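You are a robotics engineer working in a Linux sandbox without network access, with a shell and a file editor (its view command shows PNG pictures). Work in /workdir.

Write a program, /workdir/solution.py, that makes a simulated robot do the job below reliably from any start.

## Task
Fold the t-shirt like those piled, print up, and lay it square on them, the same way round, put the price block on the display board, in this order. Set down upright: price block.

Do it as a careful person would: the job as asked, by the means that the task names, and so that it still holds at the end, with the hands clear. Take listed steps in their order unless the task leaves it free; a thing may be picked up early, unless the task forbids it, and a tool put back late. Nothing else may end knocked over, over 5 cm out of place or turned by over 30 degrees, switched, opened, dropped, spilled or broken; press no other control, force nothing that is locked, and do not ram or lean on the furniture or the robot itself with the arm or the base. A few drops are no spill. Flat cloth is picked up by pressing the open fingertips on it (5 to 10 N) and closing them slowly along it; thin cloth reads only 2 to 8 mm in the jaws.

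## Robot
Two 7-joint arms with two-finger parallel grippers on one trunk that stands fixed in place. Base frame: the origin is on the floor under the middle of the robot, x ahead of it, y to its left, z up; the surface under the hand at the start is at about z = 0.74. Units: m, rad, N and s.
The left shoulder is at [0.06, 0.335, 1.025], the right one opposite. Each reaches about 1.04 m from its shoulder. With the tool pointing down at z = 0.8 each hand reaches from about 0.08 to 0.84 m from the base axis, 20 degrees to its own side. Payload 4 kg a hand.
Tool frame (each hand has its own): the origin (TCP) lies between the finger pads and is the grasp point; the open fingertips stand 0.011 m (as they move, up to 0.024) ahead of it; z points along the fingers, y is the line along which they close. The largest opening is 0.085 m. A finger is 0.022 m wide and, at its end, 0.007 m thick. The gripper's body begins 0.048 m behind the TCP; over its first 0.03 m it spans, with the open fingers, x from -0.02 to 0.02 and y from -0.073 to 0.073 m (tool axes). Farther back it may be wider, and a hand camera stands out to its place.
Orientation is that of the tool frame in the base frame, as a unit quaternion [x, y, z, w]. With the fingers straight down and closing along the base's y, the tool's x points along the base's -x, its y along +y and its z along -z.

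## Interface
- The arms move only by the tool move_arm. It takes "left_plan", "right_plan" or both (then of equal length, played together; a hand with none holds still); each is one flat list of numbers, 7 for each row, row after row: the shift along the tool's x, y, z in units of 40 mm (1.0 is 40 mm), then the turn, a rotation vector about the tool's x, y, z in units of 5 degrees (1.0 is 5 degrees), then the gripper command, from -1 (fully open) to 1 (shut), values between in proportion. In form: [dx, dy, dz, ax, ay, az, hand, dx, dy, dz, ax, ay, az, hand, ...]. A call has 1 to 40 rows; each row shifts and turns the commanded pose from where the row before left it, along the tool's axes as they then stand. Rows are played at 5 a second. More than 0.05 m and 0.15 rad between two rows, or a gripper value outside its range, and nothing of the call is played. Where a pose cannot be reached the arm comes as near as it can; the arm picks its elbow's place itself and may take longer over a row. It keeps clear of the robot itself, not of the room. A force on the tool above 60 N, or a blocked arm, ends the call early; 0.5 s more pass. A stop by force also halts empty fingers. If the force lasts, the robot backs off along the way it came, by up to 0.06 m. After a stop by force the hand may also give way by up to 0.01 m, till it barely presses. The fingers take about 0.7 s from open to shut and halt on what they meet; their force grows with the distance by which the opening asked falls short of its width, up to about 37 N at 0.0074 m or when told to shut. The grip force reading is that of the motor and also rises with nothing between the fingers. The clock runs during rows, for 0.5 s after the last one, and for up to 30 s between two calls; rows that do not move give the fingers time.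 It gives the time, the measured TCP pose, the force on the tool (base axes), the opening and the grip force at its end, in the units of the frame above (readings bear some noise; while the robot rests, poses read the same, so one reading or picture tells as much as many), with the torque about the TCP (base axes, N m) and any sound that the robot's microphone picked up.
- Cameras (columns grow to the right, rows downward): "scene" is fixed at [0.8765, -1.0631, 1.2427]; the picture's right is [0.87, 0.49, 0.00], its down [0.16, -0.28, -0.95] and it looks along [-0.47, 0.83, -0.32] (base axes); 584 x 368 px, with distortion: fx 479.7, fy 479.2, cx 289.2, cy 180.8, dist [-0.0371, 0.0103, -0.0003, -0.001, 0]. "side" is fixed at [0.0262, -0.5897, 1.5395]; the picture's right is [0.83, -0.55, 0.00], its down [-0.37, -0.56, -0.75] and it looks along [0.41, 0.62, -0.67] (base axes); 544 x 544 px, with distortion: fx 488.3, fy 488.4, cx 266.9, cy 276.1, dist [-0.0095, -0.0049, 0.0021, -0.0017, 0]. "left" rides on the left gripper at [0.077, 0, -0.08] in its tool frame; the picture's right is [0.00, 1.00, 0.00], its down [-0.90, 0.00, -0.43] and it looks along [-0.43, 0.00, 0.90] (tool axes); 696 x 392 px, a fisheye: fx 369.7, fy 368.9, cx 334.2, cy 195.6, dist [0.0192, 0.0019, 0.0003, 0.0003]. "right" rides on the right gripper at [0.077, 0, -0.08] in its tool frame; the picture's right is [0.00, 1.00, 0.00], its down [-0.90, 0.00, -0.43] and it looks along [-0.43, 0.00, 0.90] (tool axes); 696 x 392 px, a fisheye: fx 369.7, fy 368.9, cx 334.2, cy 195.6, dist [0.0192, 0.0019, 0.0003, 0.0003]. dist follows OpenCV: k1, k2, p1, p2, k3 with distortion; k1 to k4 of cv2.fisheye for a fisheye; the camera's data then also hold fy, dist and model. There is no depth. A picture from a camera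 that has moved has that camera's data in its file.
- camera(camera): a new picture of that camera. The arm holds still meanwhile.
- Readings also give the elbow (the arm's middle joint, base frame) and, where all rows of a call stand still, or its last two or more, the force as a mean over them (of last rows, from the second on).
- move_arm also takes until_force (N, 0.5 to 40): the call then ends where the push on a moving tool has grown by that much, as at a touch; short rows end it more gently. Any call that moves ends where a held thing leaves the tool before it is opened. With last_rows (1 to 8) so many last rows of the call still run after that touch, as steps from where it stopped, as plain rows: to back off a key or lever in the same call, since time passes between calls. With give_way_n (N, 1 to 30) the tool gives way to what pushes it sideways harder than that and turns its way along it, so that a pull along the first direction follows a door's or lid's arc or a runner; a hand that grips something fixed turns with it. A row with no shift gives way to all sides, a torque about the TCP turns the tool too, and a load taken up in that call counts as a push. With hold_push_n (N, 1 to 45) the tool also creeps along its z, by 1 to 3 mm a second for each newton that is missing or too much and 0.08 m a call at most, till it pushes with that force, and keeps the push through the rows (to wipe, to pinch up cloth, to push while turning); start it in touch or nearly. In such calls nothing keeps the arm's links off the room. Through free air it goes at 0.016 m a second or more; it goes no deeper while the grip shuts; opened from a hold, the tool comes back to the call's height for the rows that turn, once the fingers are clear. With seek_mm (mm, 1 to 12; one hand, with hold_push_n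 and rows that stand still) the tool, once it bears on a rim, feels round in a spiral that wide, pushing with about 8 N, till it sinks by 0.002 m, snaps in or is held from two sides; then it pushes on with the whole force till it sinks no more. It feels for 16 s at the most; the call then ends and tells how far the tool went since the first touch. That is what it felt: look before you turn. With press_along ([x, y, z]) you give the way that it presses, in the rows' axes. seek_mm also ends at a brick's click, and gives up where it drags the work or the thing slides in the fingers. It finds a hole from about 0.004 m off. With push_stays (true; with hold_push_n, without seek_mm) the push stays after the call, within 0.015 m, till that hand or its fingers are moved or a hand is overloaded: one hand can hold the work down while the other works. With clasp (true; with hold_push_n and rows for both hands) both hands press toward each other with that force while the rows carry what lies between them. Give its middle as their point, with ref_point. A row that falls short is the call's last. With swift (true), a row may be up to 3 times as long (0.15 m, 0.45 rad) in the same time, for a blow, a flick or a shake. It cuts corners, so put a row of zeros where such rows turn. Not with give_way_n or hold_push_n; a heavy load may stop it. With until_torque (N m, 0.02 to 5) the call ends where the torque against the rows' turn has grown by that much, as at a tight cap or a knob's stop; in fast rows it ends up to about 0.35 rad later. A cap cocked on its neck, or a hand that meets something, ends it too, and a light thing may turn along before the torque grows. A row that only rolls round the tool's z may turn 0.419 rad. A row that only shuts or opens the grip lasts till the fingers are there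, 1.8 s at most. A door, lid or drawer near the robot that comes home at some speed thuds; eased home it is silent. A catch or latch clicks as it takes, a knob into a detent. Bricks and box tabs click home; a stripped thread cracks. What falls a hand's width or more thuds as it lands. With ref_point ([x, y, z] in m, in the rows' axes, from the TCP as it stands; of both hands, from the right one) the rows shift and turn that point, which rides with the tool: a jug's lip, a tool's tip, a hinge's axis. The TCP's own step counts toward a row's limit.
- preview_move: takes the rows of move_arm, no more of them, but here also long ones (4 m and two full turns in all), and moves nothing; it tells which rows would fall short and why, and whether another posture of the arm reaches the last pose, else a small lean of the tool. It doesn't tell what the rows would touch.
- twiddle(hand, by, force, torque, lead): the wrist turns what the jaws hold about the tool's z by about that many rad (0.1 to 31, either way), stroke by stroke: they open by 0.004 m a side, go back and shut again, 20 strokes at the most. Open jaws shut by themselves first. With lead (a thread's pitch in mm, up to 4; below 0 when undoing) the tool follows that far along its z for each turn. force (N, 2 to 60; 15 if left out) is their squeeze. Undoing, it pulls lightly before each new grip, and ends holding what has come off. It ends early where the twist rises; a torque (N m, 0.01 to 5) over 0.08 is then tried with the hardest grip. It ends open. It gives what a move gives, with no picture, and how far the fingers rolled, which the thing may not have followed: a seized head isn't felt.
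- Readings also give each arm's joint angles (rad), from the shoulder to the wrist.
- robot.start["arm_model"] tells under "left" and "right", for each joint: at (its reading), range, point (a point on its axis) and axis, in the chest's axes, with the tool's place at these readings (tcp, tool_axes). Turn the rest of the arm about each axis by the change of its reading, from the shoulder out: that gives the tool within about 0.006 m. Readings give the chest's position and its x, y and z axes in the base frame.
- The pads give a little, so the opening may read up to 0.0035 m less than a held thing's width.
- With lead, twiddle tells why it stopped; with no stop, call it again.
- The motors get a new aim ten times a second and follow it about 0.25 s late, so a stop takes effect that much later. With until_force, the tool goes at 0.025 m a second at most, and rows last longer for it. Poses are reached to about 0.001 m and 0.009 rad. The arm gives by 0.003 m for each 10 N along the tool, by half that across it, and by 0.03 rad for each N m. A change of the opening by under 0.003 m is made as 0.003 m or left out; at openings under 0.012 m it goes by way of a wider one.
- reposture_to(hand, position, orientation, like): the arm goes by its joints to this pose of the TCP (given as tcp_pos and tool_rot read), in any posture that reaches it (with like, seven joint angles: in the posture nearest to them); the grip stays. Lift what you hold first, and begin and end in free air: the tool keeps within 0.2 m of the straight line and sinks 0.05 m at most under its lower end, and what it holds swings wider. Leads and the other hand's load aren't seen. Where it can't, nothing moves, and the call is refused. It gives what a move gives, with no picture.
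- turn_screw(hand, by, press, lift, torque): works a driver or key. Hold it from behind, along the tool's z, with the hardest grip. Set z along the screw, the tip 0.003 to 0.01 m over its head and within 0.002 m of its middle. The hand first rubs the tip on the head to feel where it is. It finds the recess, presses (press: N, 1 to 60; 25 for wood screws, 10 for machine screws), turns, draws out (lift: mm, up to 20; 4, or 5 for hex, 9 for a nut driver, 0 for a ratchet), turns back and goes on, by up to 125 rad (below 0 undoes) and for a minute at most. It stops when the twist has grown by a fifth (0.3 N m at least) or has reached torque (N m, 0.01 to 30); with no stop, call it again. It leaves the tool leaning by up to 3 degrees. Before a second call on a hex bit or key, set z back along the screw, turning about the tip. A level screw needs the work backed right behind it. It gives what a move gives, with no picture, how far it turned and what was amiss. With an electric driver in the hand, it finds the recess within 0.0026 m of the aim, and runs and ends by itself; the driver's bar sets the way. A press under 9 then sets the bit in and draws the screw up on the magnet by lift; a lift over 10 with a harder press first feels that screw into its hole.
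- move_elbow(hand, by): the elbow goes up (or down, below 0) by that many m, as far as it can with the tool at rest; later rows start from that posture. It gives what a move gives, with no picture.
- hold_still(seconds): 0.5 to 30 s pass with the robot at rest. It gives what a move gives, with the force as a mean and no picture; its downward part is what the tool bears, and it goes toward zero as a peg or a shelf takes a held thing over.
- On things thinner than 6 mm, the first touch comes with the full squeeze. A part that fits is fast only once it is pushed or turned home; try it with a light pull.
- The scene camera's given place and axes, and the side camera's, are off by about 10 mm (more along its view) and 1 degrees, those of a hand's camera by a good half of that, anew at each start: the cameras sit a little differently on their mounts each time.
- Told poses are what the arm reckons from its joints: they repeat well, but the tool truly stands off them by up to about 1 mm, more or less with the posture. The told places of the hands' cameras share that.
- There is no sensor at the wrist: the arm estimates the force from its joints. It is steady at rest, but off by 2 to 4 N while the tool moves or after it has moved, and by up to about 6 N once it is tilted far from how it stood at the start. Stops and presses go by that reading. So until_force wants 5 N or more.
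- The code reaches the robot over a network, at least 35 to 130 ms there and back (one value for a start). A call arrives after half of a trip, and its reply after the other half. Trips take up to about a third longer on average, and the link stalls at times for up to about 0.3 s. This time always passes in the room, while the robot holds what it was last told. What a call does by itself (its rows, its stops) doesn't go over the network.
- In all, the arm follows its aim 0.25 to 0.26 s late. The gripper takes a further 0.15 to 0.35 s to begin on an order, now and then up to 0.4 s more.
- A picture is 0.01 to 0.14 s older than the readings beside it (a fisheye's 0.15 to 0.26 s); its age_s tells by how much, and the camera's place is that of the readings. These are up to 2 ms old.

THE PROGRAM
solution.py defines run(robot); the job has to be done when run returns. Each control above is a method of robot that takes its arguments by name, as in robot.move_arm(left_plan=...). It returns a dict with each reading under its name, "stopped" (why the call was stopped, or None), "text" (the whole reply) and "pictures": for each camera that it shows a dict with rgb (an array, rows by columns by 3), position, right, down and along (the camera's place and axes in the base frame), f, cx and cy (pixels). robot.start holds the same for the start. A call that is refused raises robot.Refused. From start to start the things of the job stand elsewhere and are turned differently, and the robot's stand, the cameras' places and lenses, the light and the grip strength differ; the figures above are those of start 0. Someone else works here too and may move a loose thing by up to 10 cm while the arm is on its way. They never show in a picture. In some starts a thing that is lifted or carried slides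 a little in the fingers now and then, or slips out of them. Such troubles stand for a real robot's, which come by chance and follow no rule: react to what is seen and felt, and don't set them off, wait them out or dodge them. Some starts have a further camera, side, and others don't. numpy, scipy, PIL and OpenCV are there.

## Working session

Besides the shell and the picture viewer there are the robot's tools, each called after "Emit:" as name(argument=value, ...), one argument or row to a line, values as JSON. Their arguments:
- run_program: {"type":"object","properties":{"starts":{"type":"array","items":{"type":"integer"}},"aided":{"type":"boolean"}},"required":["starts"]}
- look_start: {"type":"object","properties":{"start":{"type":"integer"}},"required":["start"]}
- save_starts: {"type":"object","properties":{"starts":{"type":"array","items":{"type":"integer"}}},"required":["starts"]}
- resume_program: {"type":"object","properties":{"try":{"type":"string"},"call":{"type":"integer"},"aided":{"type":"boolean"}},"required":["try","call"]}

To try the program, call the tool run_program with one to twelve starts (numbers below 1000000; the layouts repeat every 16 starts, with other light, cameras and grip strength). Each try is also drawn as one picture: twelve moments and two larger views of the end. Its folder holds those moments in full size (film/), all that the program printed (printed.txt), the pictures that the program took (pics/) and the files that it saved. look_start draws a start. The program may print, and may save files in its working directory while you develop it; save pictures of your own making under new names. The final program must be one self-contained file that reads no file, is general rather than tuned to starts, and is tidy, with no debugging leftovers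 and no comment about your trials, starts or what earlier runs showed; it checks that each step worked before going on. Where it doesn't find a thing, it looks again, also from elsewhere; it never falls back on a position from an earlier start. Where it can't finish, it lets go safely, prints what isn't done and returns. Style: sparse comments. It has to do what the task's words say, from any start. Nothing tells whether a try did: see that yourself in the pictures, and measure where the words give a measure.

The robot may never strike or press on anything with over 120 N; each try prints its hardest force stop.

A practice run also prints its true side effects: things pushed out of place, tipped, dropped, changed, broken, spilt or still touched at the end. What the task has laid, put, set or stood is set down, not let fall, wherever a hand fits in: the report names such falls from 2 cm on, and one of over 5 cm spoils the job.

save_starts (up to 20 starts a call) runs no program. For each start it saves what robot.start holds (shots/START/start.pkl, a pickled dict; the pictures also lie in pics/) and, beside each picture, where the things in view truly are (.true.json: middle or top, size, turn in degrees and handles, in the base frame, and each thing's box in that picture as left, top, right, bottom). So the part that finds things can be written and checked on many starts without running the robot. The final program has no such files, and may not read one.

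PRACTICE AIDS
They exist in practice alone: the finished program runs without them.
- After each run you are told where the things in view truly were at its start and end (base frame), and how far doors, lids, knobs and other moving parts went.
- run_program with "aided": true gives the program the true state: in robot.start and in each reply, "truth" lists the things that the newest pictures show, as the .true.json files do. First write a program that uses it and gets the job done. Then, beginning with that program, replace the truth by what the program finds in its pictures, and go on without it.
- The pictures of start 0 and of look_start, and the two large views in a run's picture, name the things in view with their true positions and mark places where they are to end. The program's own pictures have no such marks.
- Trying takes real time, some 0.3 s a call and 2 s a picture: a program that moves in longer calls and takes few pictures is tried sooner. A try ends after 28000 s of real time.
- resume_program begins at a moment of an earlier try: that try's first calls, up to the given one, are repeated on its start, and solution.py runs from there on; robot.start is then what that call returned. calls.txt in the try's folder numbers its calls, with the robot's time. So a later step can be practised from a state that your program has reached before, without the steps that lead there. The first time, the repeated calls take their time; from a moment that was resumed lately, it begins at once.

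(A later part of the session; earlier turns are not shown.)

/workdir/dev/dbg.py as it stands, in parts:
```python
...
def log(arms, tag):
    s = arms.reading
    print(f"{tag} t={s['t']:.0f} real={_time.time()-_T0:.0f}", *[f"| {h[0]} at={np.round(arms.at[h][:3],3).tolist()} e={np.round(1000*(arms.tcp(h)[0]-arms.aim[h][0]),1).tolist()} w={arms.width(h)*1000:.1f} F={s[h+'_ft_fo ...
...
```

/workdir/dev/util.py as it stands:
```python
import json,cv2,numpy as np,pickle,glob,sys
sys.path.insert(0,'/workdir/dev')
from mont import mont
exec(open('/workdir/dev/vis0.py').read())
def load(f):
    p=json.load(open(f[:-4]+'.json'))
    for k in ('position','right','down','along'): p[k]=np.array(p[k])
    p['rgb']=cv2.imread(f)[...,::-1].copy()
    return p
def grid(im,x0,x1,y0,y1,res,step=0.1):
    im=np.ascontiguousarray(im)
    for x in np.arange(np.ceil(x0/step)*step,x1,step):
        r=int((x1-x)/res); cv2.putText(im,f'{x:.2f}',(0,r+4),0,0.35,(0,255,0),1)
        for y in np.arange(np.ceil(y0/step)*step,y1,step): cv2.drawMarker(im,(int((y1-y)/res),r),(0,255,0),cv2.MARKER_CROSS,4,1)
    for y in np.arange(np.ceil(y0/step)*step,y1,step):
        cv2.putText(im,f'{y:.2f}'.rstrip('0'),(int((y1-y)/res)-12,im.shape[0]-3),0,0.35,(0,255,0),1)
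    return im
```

Emit:
run_program(
  starts=[0,16,14,7,4,5,8,13,9,11,15,10],
  aided=true,
)

```text
start 0: the program ran to its end; ended at 154 s after 59 calls; force stops 0; side effects: none; picture: runs/008_start0/film.png
truly, at the start (base frame, m): yellow t-shirt middle [0.53, -0.367, 0.772], its own corners (two of the hem, then the upper outer ends) [[0.456, -0.396, 0.741], [0.523, -0.366, 0.741], [0.608, -0.445, 0.741], [0.454, -0.311, 0.741]], the middle of its top edge [0.617, -0.363, 0.745], 20% lying open; price block middle [0.403, 0.467, 0.758], turned -84.0 degrees; display board top [0.376, 0.209, 0.752], turned -74.0 degrees; folded yellow t-shirt middle [0.534, 0.253, 0.783], turned -73.0 degrees; folded yellow t-shirt middle [0.536, 0.256, 0.762], turned -74.0 degrees; display board middle [0.501, 0.245, 0.746], turned -74.0 degrees
truly, at the end (base frame, m): yellow t-shirt middle [0.53, 0.237, 0.811], its own corners (two of the hem, then the upper outer ends) [[0.619, 0.323, 0.797], [0.626, 0.25, 0.795], [0.676, 0.209, 0.776], [0.455, 0.235, 0.813]], the middle of its top edge [0.619, 0.272, 0.806], 26% lying open; price block middle [0.403, 0.467, 0.758], turned -84.0 degrees; display board top [0.376, 0.209, 0.752], turned -74.0 degrees; folded yellow t-shirt middle [0.534, 0.252, 0.783], turned -73.0 degrees; folded yellow t-shirt middle [0.535, 0.256, 0.762], turned -74.0 degrees; display board middle [0.501, 0.245, 0.746], turned -74.0 degrees

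start 16: the program ran to its end; ended at 154 s after 58 calls; force stops 0; side effects: none; picture: runs/008_start16/film.png
truly, at the start (base frame, m): yellow t-shirt middle [0.53, -0.367, 0.772], its own corners (two of the hem, then the upper outer ends) [[0.456, -0.396, 0.741], [0.523, -0.366, 0.741], [0.608, -0.445, 0.741], [0.454, -0.311, 0.741]], the middle of its top edge [0.617, -0.363, 0.745], 20% lying open; price block middle [0.403, 0.467, 0.758], turned -84.0 degrees; display board top [0.376, 0.209, 0.752], turned -74.0 degrees; folded yellow t-shirt middle [0.534, 0.253, 0.783], turned -73.0 degrees; folded yellow t-shirt middle [0.536, 0.256, 0.762], turned -74.0 degrees; display board middle [0.501, 0.245, 0.746], turned -74.0 degrees
truly, at the end (base frame, m): yellow t-shirt middle [0.511, 0.26, 0.81], its own corners (two of the hem, then the upper outer ends) [[0.567, 0.365, 0.794], [0.643, 0.246, 0.8], [0.654, 0.298, 0.792], [0.438, 0.245, 0.802]], the middle of its top edge [0.586, 0.3, 0.8], 29% lying open; price block middle [0.403, 0.467, 0.758], turned -84.0 degrees; display board top [0.376, 0.209, 0.752], turned -74.0 degrees; folded yellow t-shirt middle [0.533, 0.252, 0.783], turned -73.0 degrees; folded yellow t-shirt middle [0.535, 0.256, 0.762], turned -74.0 degrees; display board middle [0.501, 0.245, 0.746], turned -74.0 degrees

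start 14: the program ran to its end; ended at 134 s after 51 calls; force stops 0; side effects: none; picture: runs/008_start14/film.png
truly, at the start (base frame, m): yellow t-shirt middle [0.518, 0.024, 0.772], its own corners (two of the hem, then the upper outer ends) [[0.447, -0.013, 0.741], [0.51, 0.024, 0.741], [0.603, -0.046, 0.741], [0.436, 0.071, 0.741]], the middle of its top edge [0.604, 0.037, 0.745], 20% lying open; price block middle [0.414, 0.911, 0.758], turned -81.0 degrees; display board top [0.381, 0.712, 0.752], turned -105.0 degrees; folded yellow t-shirt middle [0.539, 0.667, 0.783], turned -105.0 degrees; folded yellow t-shirt middle [0.542, 0.669, 0.762], turned -106.0 degrees; display board middle [0.507, 0.678, 0.746], turned -105.0 degrees
truly, at the end (base frame, m): yellow t-shirt middle [0.554, 0.672, 0.811], its own corners (two of the hem, then the upper outer ends) [[0.659, 0.709, 0.79], [0.603, 0.612, 0.795], [0.663, 0.598, 0.78], [0.56, 0.643, 0.813]], the middle of its top edge [0.641, 0.661, 0.795], 28% lying open; price block middle [0.414, 0.911, 0.758], turned -81.0 degrees; display board top [0.381, 0.712, 0.752], turned -105.0 degrees; folded yellow t-shirt middle [0.538, 0.667, 0.783], turned -105.0 degrees; folded yellow t-shirt middle [0.542, 0.669, 0.762], turned -106.0 degrees; display board middle [0.507, 0.678, 0.746], turned -105.0 degrees

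start 7: the program ran to its end; ended at 115 s after 50 calls; force stops 0; side effects: none; picture: runs/008_start7/film.png
truly, at the start (base frame, m): yellow t-shirt middle [0.389, -0.446, 0.772], its own corners (two of the hem, then the upper outer ends) [[0.313, -0.467, 0.741], [0.382, -0.444, 0.741], [0.458, -0.532, 0.741], [0.32, -0.382, 0.741]], the middle of its top edge [0.476, -0.451, 0.745], 21% lying open; price block middle [0.358, 0.454, 0.758], turned -83.0 degrees; display board top [0.311, 0.197, 0.752], turned -93.0 degrees; folded yellow t-shirt middle [0.474, 0.187, 0.783], turned -92.0 degrees; folded yellow t-shirt middle [0.477, 0.19, 0.762], turned -94.0 degrees; display board middle [0.441, 0.191, 0.746], turned -93.0 degrees
truly, at the end (base frame, m): yellow t-shirt middle [0.449, 0.191, 0.807], its own corners (two of the hem, then the upper outer ends) [[0.561, 0.253, 0.807], [0.564, 0.13, 0.795], [0.573, 0.093, 0.793], [0.402, 0.217, 0.802]], the middle of its top edge [0.529, 0.175, 0.809], 30% lying open; price block middle [0.358, 0.454, 0.758], turned -83.0 degrees; display board top [0.311, 0.197, 0.752], turned -93.0 degrees; folded yellow t-shirt middle [0.474, 0.187, 0.783], turned -92.0 degrees; folded yellow t-shirt middle [0.477, 0.19, 0.762], turned -94.0 degrees; display board middle [0.441, 0.191, 0.746], turned -93.0 degrees

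start 4: the program ran to its end; ended at 154 s after 59 calls; force stops 0; side effects: none; picture: runs/008_start4/film.png
truly, at the start (base frame, m): yellow t-shirt middle [0.443, -0.579, 0.772], its own corners (two of the hem, then the upper outer ends) [[0.364, -0.569, 0.741], [0.437, -0.575, 0.741], [0.473, -0.685, 0.741], [0.403, -0.493, 0.741]], the middle of its top edge [0.521, -0.617, 0.745], 21% lying open; price block middle [0.411, 0.31, 0.758], turned -92.0 degrees; display board top [0.377, 0.084, 0.752], turned -88.0 degrees; folded yellow t-shirt middle [0.54, 0.087, 0.783], turned -88.0 degrees; display board middle [0.507, 0.088, 0.746], turned -88.0 degrees; folded yellow t-shirt middle [0.543, 0.09, 0.762], turned -89.0 degrees
truly, at the end (base frame, m): yellow t-shirt middle [0.525, 0.084, 0.809], its own corners (two of the hem, then the upper outer ends) [[0.398, -0.007, 0.758], [0.636, 0.055, 0.795], [0.563, 0.106, 0.796], [0.556, 0.169, 0.794]], the middle of its top edge [0.646, 0.087, 0.803], 29% lying open; price block middle [0.411, 0.31, 0.758], turned -92.0 degrees; display board top [0.375, 0.08, 0.752], turned -89.0 degrees; folded yellow t-shirt middle [0.531, 0.085, 0.783], turned -87.0 degrees; folded yellow t-shirt middle [0.535, 0.09, 0.762], turned -89.0 degrees; display board middle [0.505, 0.083, 0.746], turned -89.0 degrees

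start 5: the program ran to its end; ended at 121 s after 50 calls; force stops 0; side effects: none; picture: runs/008_start5/film.png
truly, at the start (base frame, m): yellow t-shirt middle [0.505, -0.268, 0.772], its own corners (two of the hem, then the upper outer ends) [[0.426, -0.275, 0.741], [0.498, -0.265, 0.741], [0.557, -0.365, 0.741], [0.448, -0.193, 0.741]], the middle of its top edge [0.589, -0.289, 0.745], 21% lying open; price block middle [0.472, 0.503, 0.758], turned -101.0 degrees; display board top [0.426, 0.291, 0.752], turned -88.0 degrees; folded yellow t-shirt middle [0.589, 0.295, 0.783], turned -87.0 degrees; folded yellow t-shirt middle [0.592, 0.299, 0.762], turned -88.0 degrees; display board middle [0.556, 0.296, 0.746], turned -88.0 degrees
truly, at the end (base frame, m): yellow t-shirt middle [0.546, 0.296, 0.811], its own corners (two of the hem, then the upper outer ends) [[0.675, 0.333, 0.805], [0.649, 0.257, 0.795], [0.477, 0.238, 0.804], [0.561, 0.287, 0.806]], the middle of its top edge [0.621, 0.26, 0.821], 26% lying open; price block middle [0.472, 0.503, 0.758], turned -101.0 degrees; display board top [0.426, 0.291, 0.752], turned -88.0 degrees; folded yellow t-shirt middle [0.589, 0.295, 0.783], turned -87.0 degrees; folded yellow t-shirt middle [0.592, 0.299, 0.762], turned -88.0 degrees; display board middle [0.556, 0.296, 0.746], turned -88.0 degrees

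start 8: the program ran to its end; ended at 162 s after 59 calls; force stops 0; side effects: none; picture: runs/008_start8/film.png
truly, at the start (base frame, m): yellow t-shirt middle [0.563, -0.428, 0.772], its own corners (two of the hem, then the upper outer ends) [[0.484, -0.43, 0.741], [0.557, -0.425, 0.741], [0.609, -0.529, 0.741], [0.511, -0.35, 0.741]], the middle of its top edge [0.647, -0.454, 0.745], 20% lying open; price block middle [0.456, 0.411, 0.758], turned -96.0 degrees; display board top [0.423, 0.177, 0.752], turned -83.0 degrees; folded yellow t-shirt middle [0.585, 0.196, 0.783], turned -82.0 degrees; display board middle [0.552, 0.194, 0.746], turned -83.0 degrees; folded yellow t-shirt middle [0.587, 0.2, 0.762], turned -83.0 degrees
truly, at the end (base frame, m): yellow t-shirt middle [0.581, 0.185, 0.811], its own corners (two of the hem, then the upper outer ends) [[0.662, 0.274, 0.795], [0.675, 0.167, 0.795], [0.708, 0.125, 0.761], [0.552, 0.209, 0.808]], the middle of its top edge [0.647, 0.204, 0.814], 28% lying open; price block middle [0.456, 0.411, 0.758], turned -96.0 degrees; display board top [0.423, 0.177, 0.752], turned -83.0 degrees; folded yellow t-shirt middle [0.585, 0.196, 0.783], turned -82.0 degrees; folded yellow t-shirt middle [0.587, 0.2, 0.762], turned -83.0 degrees; display board middle [0.552, 0.194, 0.746], turned -83.0 degrees

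start 13: the program ran to its end; ended at 126 s after 50 calls; force stops 0; side effects: none; picture: runs/008_start13/film.png
truly, at the start (base frame, m): yellow t-shirt middle [0.645, -0.473, 0.772], its own corners (two of the hem, then the upper outer ends) [[0.57, -0.448, 0.741], [0.64, -0.467, 0.741], [0.655, -0.583, 0.741], [0.623, -0.381, 0.741]], the middle of its top edge [0.715, -0.525, 0.745], 20% lying open; price block middle [0.534, 0.4, 0.758], turned -64.0 degrees; display board top [0.452, 0.15, 0.752], turned -85.0 degrees; folded yellow t-shirt middle [0.615, 0.161, 0.783], turned -84.0 degrees; folded yellow t-shirt middle [0.618, 0.165, 0.762], turned -86.0 degrees; display board middle [0.582, 0.161, 0.746], turned -85.0 degrees
truly, at the end (base frame, m): yellow t-shirt middle [0.587, 0.156, 0.812], its own corners (two of the hem, then the upper outer ends) [[0.679, 0.197, 0.823], [0.721, 0.121, 0.807], [0.598, 0.192, 0.826], [0.575, 0.175, 0.812]], the middle of its top edge [0.702, 0.16, 0.81], 23% lying open; price block middle [0.534, 0.4, 0.758], turned -64.0 degrees; display board top [0.452, 0.15, 0.752], turned -85.0 degrees; folded yellow t-shirt middle [0.615, 0.161, 0.783], turned -84.0 degrees; folded yellow t-shirt middle [0.618, 0.165, 0.762], turned -86.0 degrees; display board middle [0.582, 0.161, 0.746], turned -85.0 degrees

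start 9: the program ran to its end; ended at 152 s after 58 calls; force stops 0; side effects: none; picture: runs/008_start9/film.png
truly, at the start (base frame, m): yellow t-shirt middle [0.601, -0.461, 0.772], its own corners (two of the hem, then the upper outer ends) [[0.522, -0.471, 0.741], [0.594, -0.458, 0.741], [0.656, -0.556, 0.741], [0.541, -0.388, 0.741]], the middle of its top edge [0.686, -0.479, 0.745], 20% lying open; price block middle [0.585, 0.46, 0.758], turned -72.0 degrees; display board top [0.532, 0.229, 0.752], turned -103.0 degrees; folded yellow t-shirt middle [0.691, 0.191, 0.783], turned -102.0 degrees; display board middle [0.659, 0.2, 0.746], turned -103.0 degrees; folded yellow t-shirt middle [0.694, 0.193, 0.762], turned -103.0 degrees
truly, at the end (base frame, m): yellow t-shirt middle [0.67, 0.184, 0.812], its own corners (two of the hem, then the upper outer ends) [[0.832, 0.215, 0.797], [0.771, 0.091, 0.793], [0.629, 0.179, 0.801], [0.652, 0.184, 0.801]], the middle of its top edge [0.764, 0.154, 0.82], 27% lying open; price block middle [0.585, 0.46, 0.758], turned -72.0 degrees; display board top [0.532, 0.229, 0.752], turned -103.0 degrees; folded yellow t-shirt middle [0.691, 0.191, 0.783], turned -102.0 degrees; folded yellow t-shirt middle [0.694, 0.193, 0.762], turned -103.0 degrees; display board middle [0.659, 0.2, 0.746], turned -103.0 degrees

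start 11: the program ran to its end; ended at 149 s after 58 calls; force stops 0; side effects: none; picture: runs/008_start11/film.png
truly, at the start (base frame, m): yellow t-shirt middle [0.592, -0.377, 0.772], its own corners (two of the hem, then the upper outer ends) [[0.514, -0.394, 0.741], [0.584, -0.375, 0.741], [0.655, -0.467, 0.741], [0.526, -0.31, 0.741]], the middle of its top edge [0.678, -0.387, 0.745], 21% lying open; price block middle [0.478, 0.461, 0.758], turned -99.0 degrees; display board top [0.424, 0.271, 0.752], turned -99.0 degrees; folded yellow t-shirt middle [0.585, 0.242, 0.783], turned -99.0 degrees; folded yellow t-shirt middle [0.589, 0.245, 0.762], turned -100.0 degrees; display board middle [0.553, 0.25, 0.746], turned -99.0 degrees
truly, at the end (base frame, m): yellow t-shirt middle [0.551, 0.247, 0.809], its own corners (two of the hem, then the upper outer ends) [[0.672, 0.338, 0.795], [0.655, 0.144, 0.813], [0.525, 0.193, 0.802], [0.547, 0.237, 0.808]], the middle of its top edge [0.652, 0.234, 0.795], 29% lying open; price block middle [0.478, 0.461, 0.758], turned -99.0 degrees; display board top [0.424, 0.271, 0.752], turned -99.0 degrees; folded yellow t-shirt middle [0.585, 0.242, 0.783], turned -99.0 degrees; folded yellow t-shirt middle [0.588, 0.245, 0.762], turned -100.0 degrees; display board middle [0.553, 0.25, 0.746], turned -99.0 degrees

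start 15: the program ran to its end; ended at 136 s after 51 calls; force stops 0; side effects: none; picture: runs/008_start15/film.png
truly, at the start (base frame, m): yellow t-shirt middle [0.459, -0.403, 0.772], its own corners (two of the hem, then the upper outer ends) [[0.382, -0.422, 0.741], [0.452, -0.401, 0.741], [0.526, -0.491, 0.741], [0.391, -0.337, 0.741]], the middle of its top edge [0.546, -0.411, 0.745], 21% lying open; price block middle [0.43, 0.504, 0.758], turned -69.0 degrees; display board top [0.366, 0.309, 0.752], turned -93.0 degrees; folded yellow t-shirt middle [0.529, 0.298, 0.783], turned -93.0 degrees; folded yellow t-shirt middle [0.532, 0.301, 0.762], turned -94.0 degrees; display board middle [0.495, 0.302, 0.746], turned -93.0 degrees
truly, at the end (base frame, m): yellow t-shirt middle [0.477, 0.306, 0.807], its own corners (two of the hem, then the upper outer ends) [[0.585, 0.36, 0.807], [0.61, 0.233, 0.803], [0.494, 0.262, 0.799], [0.461, 0.346, 0.807]], the middle of its top edge [0.58, 0.322, 0.807], 27% lying open; price block middle [0.43, 0.504, 0.758], turned -69.0 degrees; display board top [0.366, 0.309, 0.752], turned -93.0 degrees; folded yellow t-shirt middle [0.528, 0.298, 0.783], turned -93.0 degrees; folded yellow t-shirt middle [0.531, 0.301, 0.762], turned -94.0 degrees; display board middle [0.495, 0.302, 0.746], turned -93.0 degrees

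start 10: the program ran to its end; ended at 129 s after 51 calls; force stops 0; side effects: none; picture: runs/008_start10/film.png
truly, at the start (base frame, m): yellow t-shirt middle [0.622, -0.396, 0.772], its own corners (two of the hem, then the upper outer ends) [[0.548, -0.37, 0.741], [0.618, -0.39, 0.741], [0.63, -0.506, 0.741], [0.601, -0.304, 0.741]], the middle of its top edge [0.691, -0.449, 0.745], 20% lying open; price block middle [0.481, 0.453, 0.758], turned -114.0 degrees; display board top [0.411, 0.251, 0.752], turned -99.0 degrees; folded yellow t-shirt middle [0.572, 0.224, 0.783], turned -98.0 degrees; folded yellow t-shirt middle [0.575, 0.226, 0.762], turned -100.0 degrees; display board middle [0.539, 0.231, 0.746], turned -99.0 degrees
truly, at the end (base frame, m): yellow t-shirt middle [0.56, 0.243, 0.811], its own corners (two of the hem, then the upper outer ends) [[0.674, 0.278, 0.803], [0.658, 0.171, 0.795], [0.564, 0.238, 0.811], [0.553, 0.291, 0.811]], the middle of its top edge [0.661, 0.235, 0.805], 26% lying open; price block middle [0.481, 0.453, 0.758], turned -114.0 degrees; display board top [0.411, 0.252, 0.752], turned -99.0 degrees; folded yellow t-shirt middle [0.571, 0.224, 0.783], turned -98.0 degrees; folded yellow t-shirt middle [0.575, 0.227, 0.762], turned -100.0 degrees; display board middle [0.539, 0.231, 0.746], turned -99.0 degrees
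```

```bash
cd /workdir; cat > dev/ev.sh <<'E'
#!/bin/bash
# ev.sh run [pattern]
cd /workdir; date
for R in $(ls -d runs/$1_* | sort -V); do echo "== ${R#*_}"; grep -E "^(${2:-xxx}|.*Error|.*Refused|   !!)" $R/log.txt | sed -E 's/ hand out of reach, approached as far as the arm can//; s/\(1 is at the shoulder\)//; s/row [0-9]+ \(//; s/\(the readings.*one//' | cut -c1-${3:-120}; done
E
chmod +x dev/ev.sh; dev/ev.sh 008 flat; python3 dev/tops.py 008 3 200 0.56
```

```text
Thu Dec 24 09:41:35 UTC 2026
== start0
flat [0.421, -0.216] -0.068 1.0
== start4
flat [0.421, -0.314] -2.356 0.994
   !! 42 ['the left forearm leant on something, up to 53 N', 'hardest press of base, trunk or arm so far: 51 N', 'stoppe
   !! 43 ['the left forearm leant on something, up to 10 N', 'hardest press of base, trunk or arm so far: 51 N'] [0.723,
   !! 44 ['hardest press of base, trunk or arm so far: 51 N'] [0.778, 0.981, -0.824, 1.826, -1.063, -1.115, 1.957] [-1.1
   !! 45 ['hardest press of base, trunk or arm so far: 51 N'] [-0.38, 0.939, -1.52, 1.473, -2.292, -1.442, 2.061] [-0.10
   !! 46 ['hardest press of base, trunk or arm so far: 51 N'] [0.15, 0.454, -0.232, 1.499, -0.07, 1.138, -0.328] [-0.105
   !! 49 ['hardest press of base, trunk or arm so far: 51 N'] [0.152, 0.456, -0.232, 1.496, -0.07, 1.14, -0.33] [-0.752,
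   !! 50 ['hardest press of base, trunk or arm so far: 51 N'] [0.152, 0.454, -0.232, 1.497, -0.07, 1.14, -0.33] [-0.744,
   !! 51 ['hardest press of base, trunk or arm so far: 51 N'] [-0.325, 0.108, -0.023, 1.522, 0.003, 1.515, 0.302] [-0.74
   !! 52 ['hardest press of base, trunk or arm so far: 51 N'] [-0.325, 0.108, -0.023, 1.524, 0.003, 1.513, 0.302] [0.18,
   !! 54 ['hardest press of base, trunk or arm so far: 51 N'] [-0.325, 0.108, -0.023, 1.524, 0.003, 1.513, 0.302] [1.473
   !! 55 ['hardest press of base, trunk or arm so far: 51 N'] [-0.325, 0.108, -0.023, 1.524, 0.003, 1.513, 0.302] [1.866
   !! 56 ['hardest press of base, trunk or arm so far: 51 N'] [-0.325, 0.108, -0.023, 1.524, 0.003, 1.513, 0.302] [2.105
   !! 57 ['hardest press of base, trunk or arm so far: 51 N'] [0.361, 0.229, -0.396, 1.67, 0.452, 0.974, -0.934] [2.103,
== start5
flat [0.445, -0.075] -19.807 0.456
== start7
flat [0.419, -0.228] -0.374 0.944
== start8
flat [0.427, -0.244] -0.031 0.994
== start9
flat [0.488, -0.246] -0.477 0.994
== start10
flat [0.434, -0.209] -2.811 0.533
   !! 38 ["left: row 4: the arm would meet the robot's body; short by 0.009 m and 0.0 rad)"] [1.679, 1.065, 0.829, 2.15,
== start11
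flat [0.416, -0.187] -0.076 0.983
   !! 45 ["left: row 3: the arm would meet the robot's body; short by 0.01 m and 0.0 rad)"] [1.696, 1.1, 0.892, 2.22, -3
== start13
flat [0.435, -0.265] 0.094 0.911
== start14
flat [0.445, 0.159] 0.352 0.45
== start15
flat [0.437, -0.144] 1.264 0.461
== start16
flat [0.42, -0.21] -0.212 0.989
   !! 44 ['the left forearm leant on something, up to 13 N'] [1.674, 1.038, 0.799, 1.888, -0.51, -0.075, -0.625] [-0.192
```

View /tmp/m1.jpg

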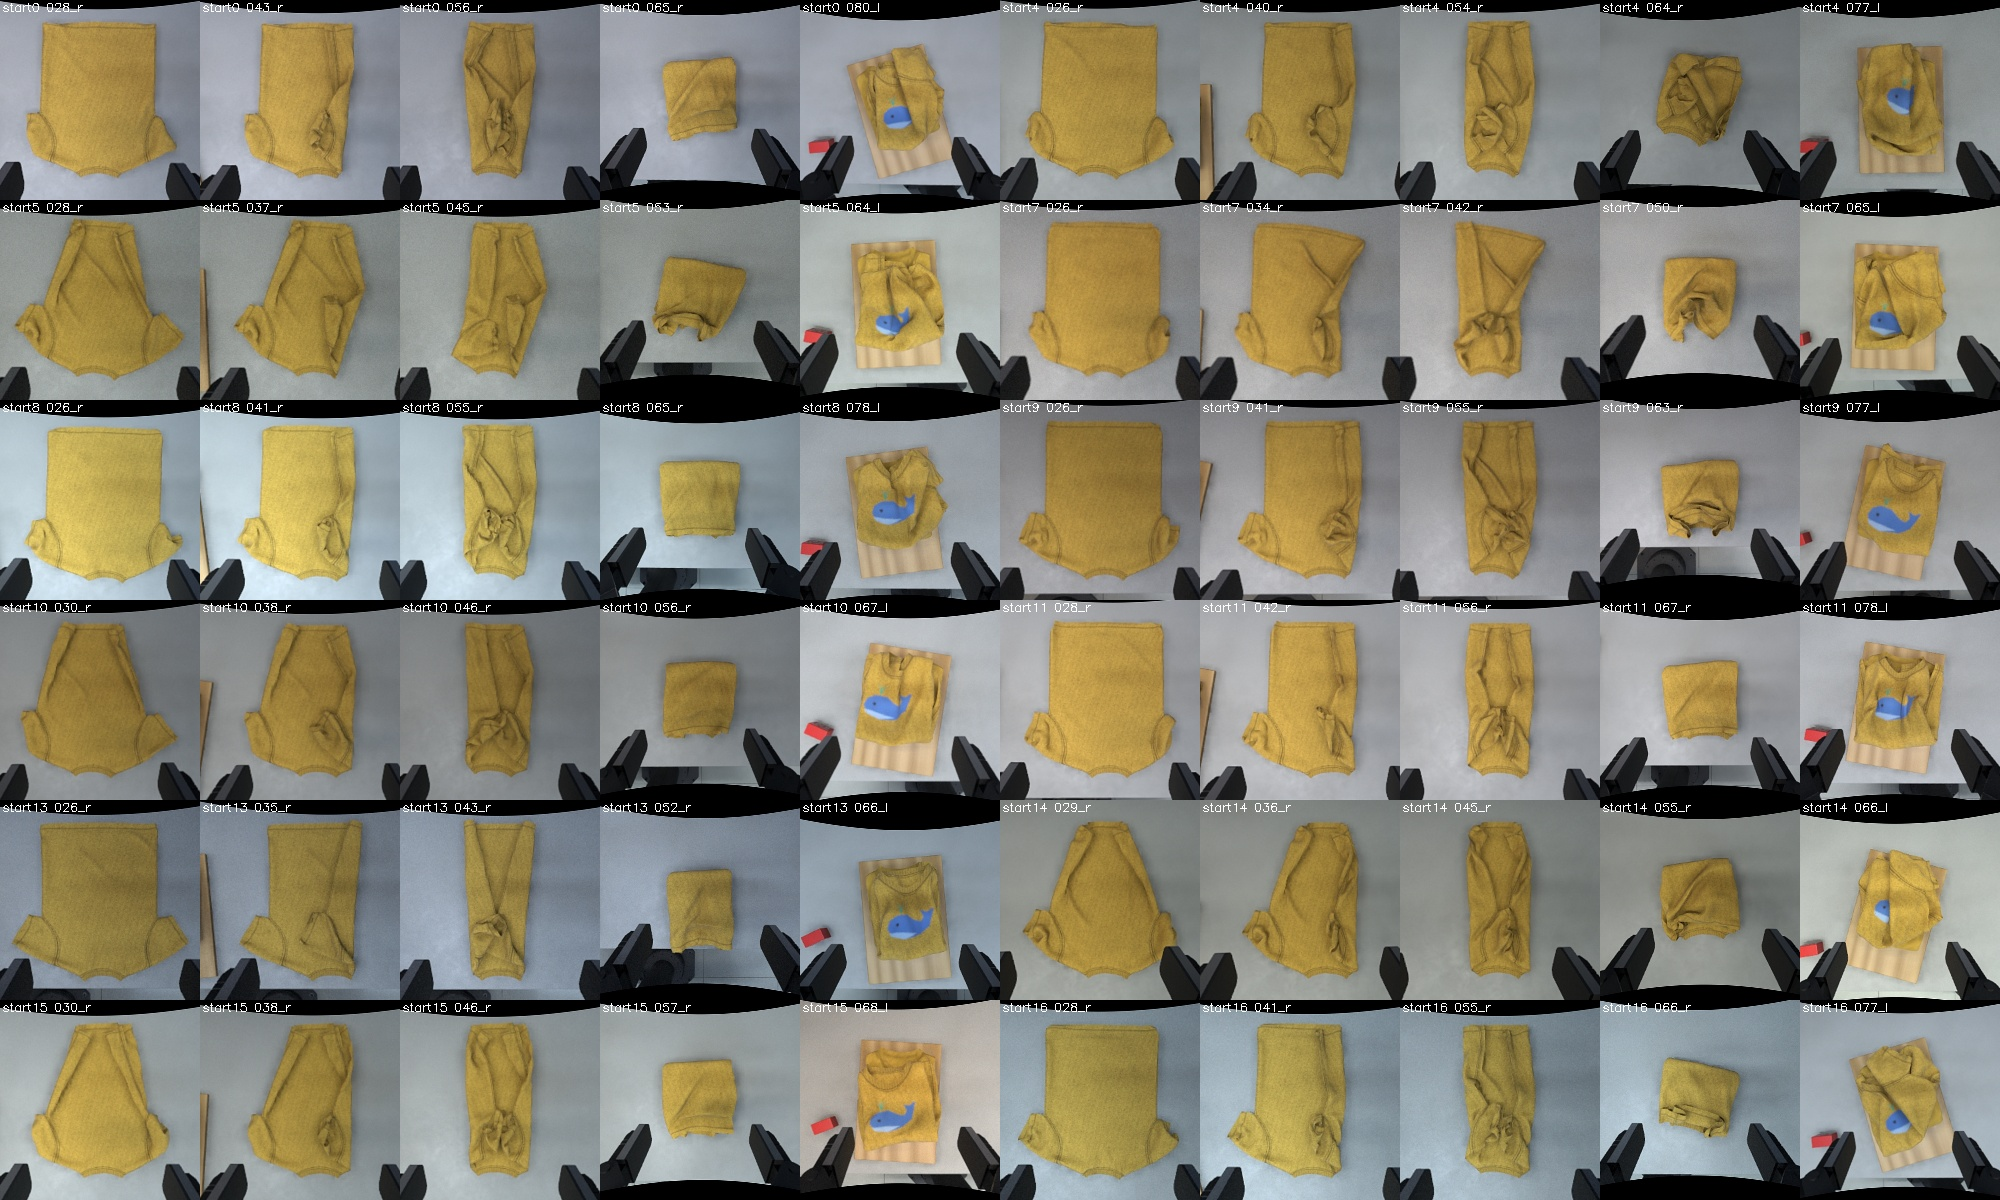

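```bash
cd /workdir && ls src dev runs | head -80 && wc -l src/* dev/*.py && cat src/a_head.py src/b_arm.py
```

```text
dev:
core0.py
core1.py
dbg.py
e1.py
e2.py
e3.py
e4.py
e5.py
ev.sh
fake.py
ids.py
j1.py
j2.py
lib.py
mont.py
p1.py
show.sh
tops.py
util.py
v1.py
vis0.py

runs:
002_start0
003_start14
004_start0
004_start14
004_start4
004_start6
005_start0
005_start1
005_start13
005_start14
005_start16
005_start17
005_start4
005_start6
005_start7
005_start9
006_start0
006_start1
006_start13
006_start14
006_start15
006_start16
006_start17
006_start4
006_start6
006_start7
006_start8
006_start9
007_start0
007_start10
007_start11
007_start13
007_start14
007_start15
007_start16
007_start4
007_start5
007_start7
007_start8
007_start9
008_start0
008_start10
008_start11
008_start13
008_start14
008_start15
008_start16
008_start4
008_start5
008_start7
008_start8
008_start9

src:
a_head.py
b_arm.py
   36 src/a_head.py
  164 src/b_arm.py
  176 src/c_view.py
   19 src/d_shapes.py
  108 dev/core0.py
  171 dev/core1.py
   36 dev/dbg.py
   18 dev/e1.py
   14 dev/e2.py
   32 dev/e3.py
   51 dev/e4.py
   79 dev/e5.py
   39 dev/fake.py
    6 dev/ids.py
  212 dev/j1.py
  212 dev/j2.py
   23 dev/lib.py
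   18 dev/mont.py
   48 dev/p1.py
   27 dev/tops.py
   17 dev/util.py
   42 dev/v1.py
   26 dev/vis0.py
 1574 total
"""Fold the t-shirt onto its pile, then stand the price block on the display board."""
import cv2
import numpy as np
from scipy.ndimage import map_coordinates
from scipy.optimize import least_squares, minimize
from scipy.spatial.transform import Rotation as Rot

HANDS = ("left", "right")
SIDE = {"left": 1, "right": -1}
OTHER = {"left": "right", "right": "left"}
SHOULDER = {h: np.array([0.06, 0.335 * SIDE[h], 1.025]) for h in HANDS}
TABLE = 0.74
OPEN = 0.085


def unit(deg):
    return np.array([np.cos(np.radians(deg)), np.sin(np.radians(deg))])


def azim(v):
    return float(np.degrees(np.arctan2(v[1], v[0])))


def wrap(deg, half=180):
    return (deg + half) % (2 * half) - half


def norm(v):
    return float(np.linalg.norm(v))


def axes(deg):
    """Rows: the direction deg and the direction to its left."""
    return np.array([unit(deg), unit(deg + 90)])


# ---------------------------------------------------------------- hand poses
# A pose is [x, y, height, lean x, lean y, spin, opening]: the middle between the fingertips, the height of their
# lowest corner over the table, the way the fingers point off the vertical (degrees), the side that the camera
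# is on (degrees), and the opening.

def pose(xy, z, lean=(0, 0), spin=0, opening=0):
    return np.array([xy[0], xy[1], z, lean[0], lean[1], spin, opening], float)


def alter(s, xy=None, z=None, lean=None, spin=None, opening=None, by=(0, 0), up=0):
    old = (s[:2], s[2], s[3:5], s[5], s[6])
    s = pose(*(o if n is None else n for o, n in zip(old, (xy, z, lean, spin, opening))))
    s[:3] += [by[0], by[1], up]
    return s


def tool_axes(lean, spin):
    turn = Rot.from_rotvec([lean[1], -lean[0], 0], degrees=True) * Rot.from_euler("z", spin, degrees=True)
    return turn.as_matrix() * [1, -1, -1]


def tip_offset(tool, opening):
    """From the TCP to the point that a pose gives."""
    ahead = 0.024 - 0.057 * (1 - np.sqrt(1 - ((opening / 2 - 0.005) / 0.057) ** 2))
    drop = abs(tool[2, 0]) * 0.011 + abs(tool[2, 1]) * (opening / 2 + 0.007)
    return tool[:, 2] * ahead - [0, 0, drop + TABLE]


def tcp_of(s):
    tool = tool_axes(s[3:5], s[5])
    return s[:3] - tip_offset(tool, s[6]), tool


def strain(hand, s):
    """How far the arm is overstretched, and how far it is cramped (in reach: both 0 or less)."""
    tcp, tool = tcp_of(s)
    wrist = tcp - 0.31 * tool[:, 2] - SHOULDER[hand]
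    span = norm(wrist)
    out = wrist / span
    up = np.array([0, 0, 1.0]) - out[2] * out
    dip = np.arccos(np.clip((span ** 2 + 0.3143 ** 2 - 0.4208 ** 2) / (2 * span * 0.3143), -1, 1))
    forearm = np.cos(dip) * out - np.sin(dip) * up / norm(up)
    bend = np.arccos(np.clip(forearm @ tool[:, 2], -1, 1)) if span > 0.4 else 0
    return max(span - 0.705, 0.2 * (bend - 1.88)), 0.32 - span


def fit(hand, s):
    """The pose, leant outward or inward just as far as the arm's reach asks."""
    far, cramped = strain(hand, s)
    if max(far, cramped) <= 0:
        return s
    which, sign = (0, 1) if far > 0 else (1, -1)
    out = sign * unit(azim(s[:2] - SHOULDER[hand][:2]))
    low, high = 0, max(80 - s[3:5] @ out, 0)
    for _ in range(9):
        middle = (low + high) / 2
        if strain(hand, alter(s, lean=s[3:5] + middle * out))[which] > 0:
            low = middle
        else:
            high = middle
    return alter(s, lean=s[3:5] + high * out)


def level_pose(hand, xy, z, closing, opening, lean=(0, 0), spin_near=None):
    """The pose in reach, with both fingertips level, that is nearest to the closing line and the lean asked."""
    near = azim(xy - SHOULDER[hand][:2]) if spin_near is None else spin_near
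    spin = near + wrap(closing + 90 - near, 90)
    pitch = np.dot(lean, unit(spin))
    options = sorted(((t, p) for t in range(-60, 61, 6) for p in range(-60, 61, 3)),
                     key=lambda o: o[0] ** 2 + 0.5 * (o[1] - pitch) ** 2)
    for turn, p in options:
        s = pose(xy, z, p * unit(spin + turn), spin + turn, opening)
        if max(strain(hand, s)) <= 0:
            return s
    return fit(hand, pose(xy, z, lean, spin, opening))


class Trouble(Exception):
    """A step did not work."""


class Arms:
    def __init__(self, robot):
        self.robot = robot
        self.reading = robot.start
        self.aim, self.at = {}, {}
        for h in HANDS:
            self.take_stock(h, min(self.width(h), OPEN))

    def tcp(self, hand):
        return np.array(self.reading[hand + "_tcp_pos"], float), Rot.from_quat(self.reading[hand + "_tool_rot"]).as_matrix()

    def width(self, hand):
        return self.reading[hand + "_gripper_width"]

    def force(self, hand):
        return np.array(self.reading[hand + "_ft_force"], float)

    def take_stock(self, hand, opening):
        tcp, tool = self.aim[hand] = self.tcp(hand)
        lean = np.degrees(np.arccos(np.clip(-tool[2, 2], -1, 1))) * unit(azim(tool[:, 2]))
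        spin = azim((tool_axes(lean, 0) * [1, -1, -1]).T @ tool[:, 0])
        near = azim(tcp - SHOULDER[hand]) - SIDE[hand] * np.degrees(self.reading[hand + "_joint angles"][6])
        if hand in self.at:
            near = self.at[hand][5]
        tip = tcp + tip_offset(tool, opening)
        self.at[hand] = pose(tip, tip[2], lean, near + wrap(spin - near), opening)

    def play(self, tracks, **options):
        """Plays one pose a row for each hand. False if the robot stopped or fell short."""
        for first in range(0, len(next(iter(tracks.values()))), 40):
            plans = {}
            for h, track in tracks.items():
                rows = []
                for s in track[first:first + 40]:
                    (p, tool), (q, turned) = self.aim[h], tcp_of(s)
                    turn = Rot.from_matrix(tool.T @ turned).as_rotvec(degrees=True)
                    rows += [*(tool.T @ (q - p) / 0.04), *(turn / 5), np.clip(1 - 2 * s[6] / OPEN, -1, 1)]
                    self.aim[h], self.at[h] = (q, turned), s
                plans[h + "_plan"] = [float(v) for v in rows]
            self.reading = self.robot.move_arm(**plans, **options)
            cut_short = self.reading["stopped"] or "out of reach" in self.reading["text"]
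            off = [h for h in tracks if cut_short or norm(self.tcp(h)[0] - self.aim[h][0]) > 0.015]
            for h in off:
                self.take_stock(h, self.at[h][6])
            if off:
                return False
        return True

    def go(self, ways, step=0.045, **options):
        """ways: for each hand its poses in turn. step: metres a row, for all legs or for each."""
        limit = 2.4 if options.get("swift") else 0.98
        tracks = {h: [self.at[h]] for h in ways}
        for k in range(max(len(way) for way in ways.values())):
            stride = np.atleast_1d(step)[min(k, np.size(step) - 1)]
            ends = {h: (tracks[h][-1], fit(h, way[min(k, len(way) - 1)])) for h, way in ways.items()}
            n = max(int(max(norm(b[:3] - a[:3]) / stride, norm(b[3:6] - a[3:6]) / (8 * limit))) + 1 for a, b in ends.values())
            for n in range(n, n + 40):
                legs = {h: [a] + [fit(h, a + (b - a) * i / n) for i in range(1, n + 1)] for h, (a, b) in ends.items()}
                frames = [[tcp_of(s) for s in leg] for leg in legs.values()]
                if all(norm(p - q) < 0.05 * limit and Rot.from_matrix(a.T @ b).magnitude() < 0.15 * limit
                       for leg in frames for (p, a), (q, b) in zip(leg, leg[1:])):
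                    break
            for h in ways:
                tracks[h] += legs[h][1:]
        return self.play({h: track[1:] for h, track in tracks.items()}, **options)

    def hurry(self, ways):
        return self.go(ways, 0.08, swift=True)

    def untwist(self, hand):
        """Brings an arm that has wound itself up back to the plain posture, elbow up."""
        q = self.reading[hand + "_joint angles"]
        if q[1] > 0 and q[5] > 0 and max(abs(q[0]), abs(q[2]), abs(q[4])) < 1.5:
            return
        tcp, tool = self.aim[hand]
        try:
            self.reading = self.robot.reposture_to(hand=hand, position=tcp.tolist(), like=[0, 0.6, -0.4, 1.6, 0.25, 1.0, 0],
                                                   orientation=Rot.from_matrix(tool).as_quat().tolist())
        except self.robot.Refused:
            return
        self.take_stock(hand, self.at[hand][6])
```

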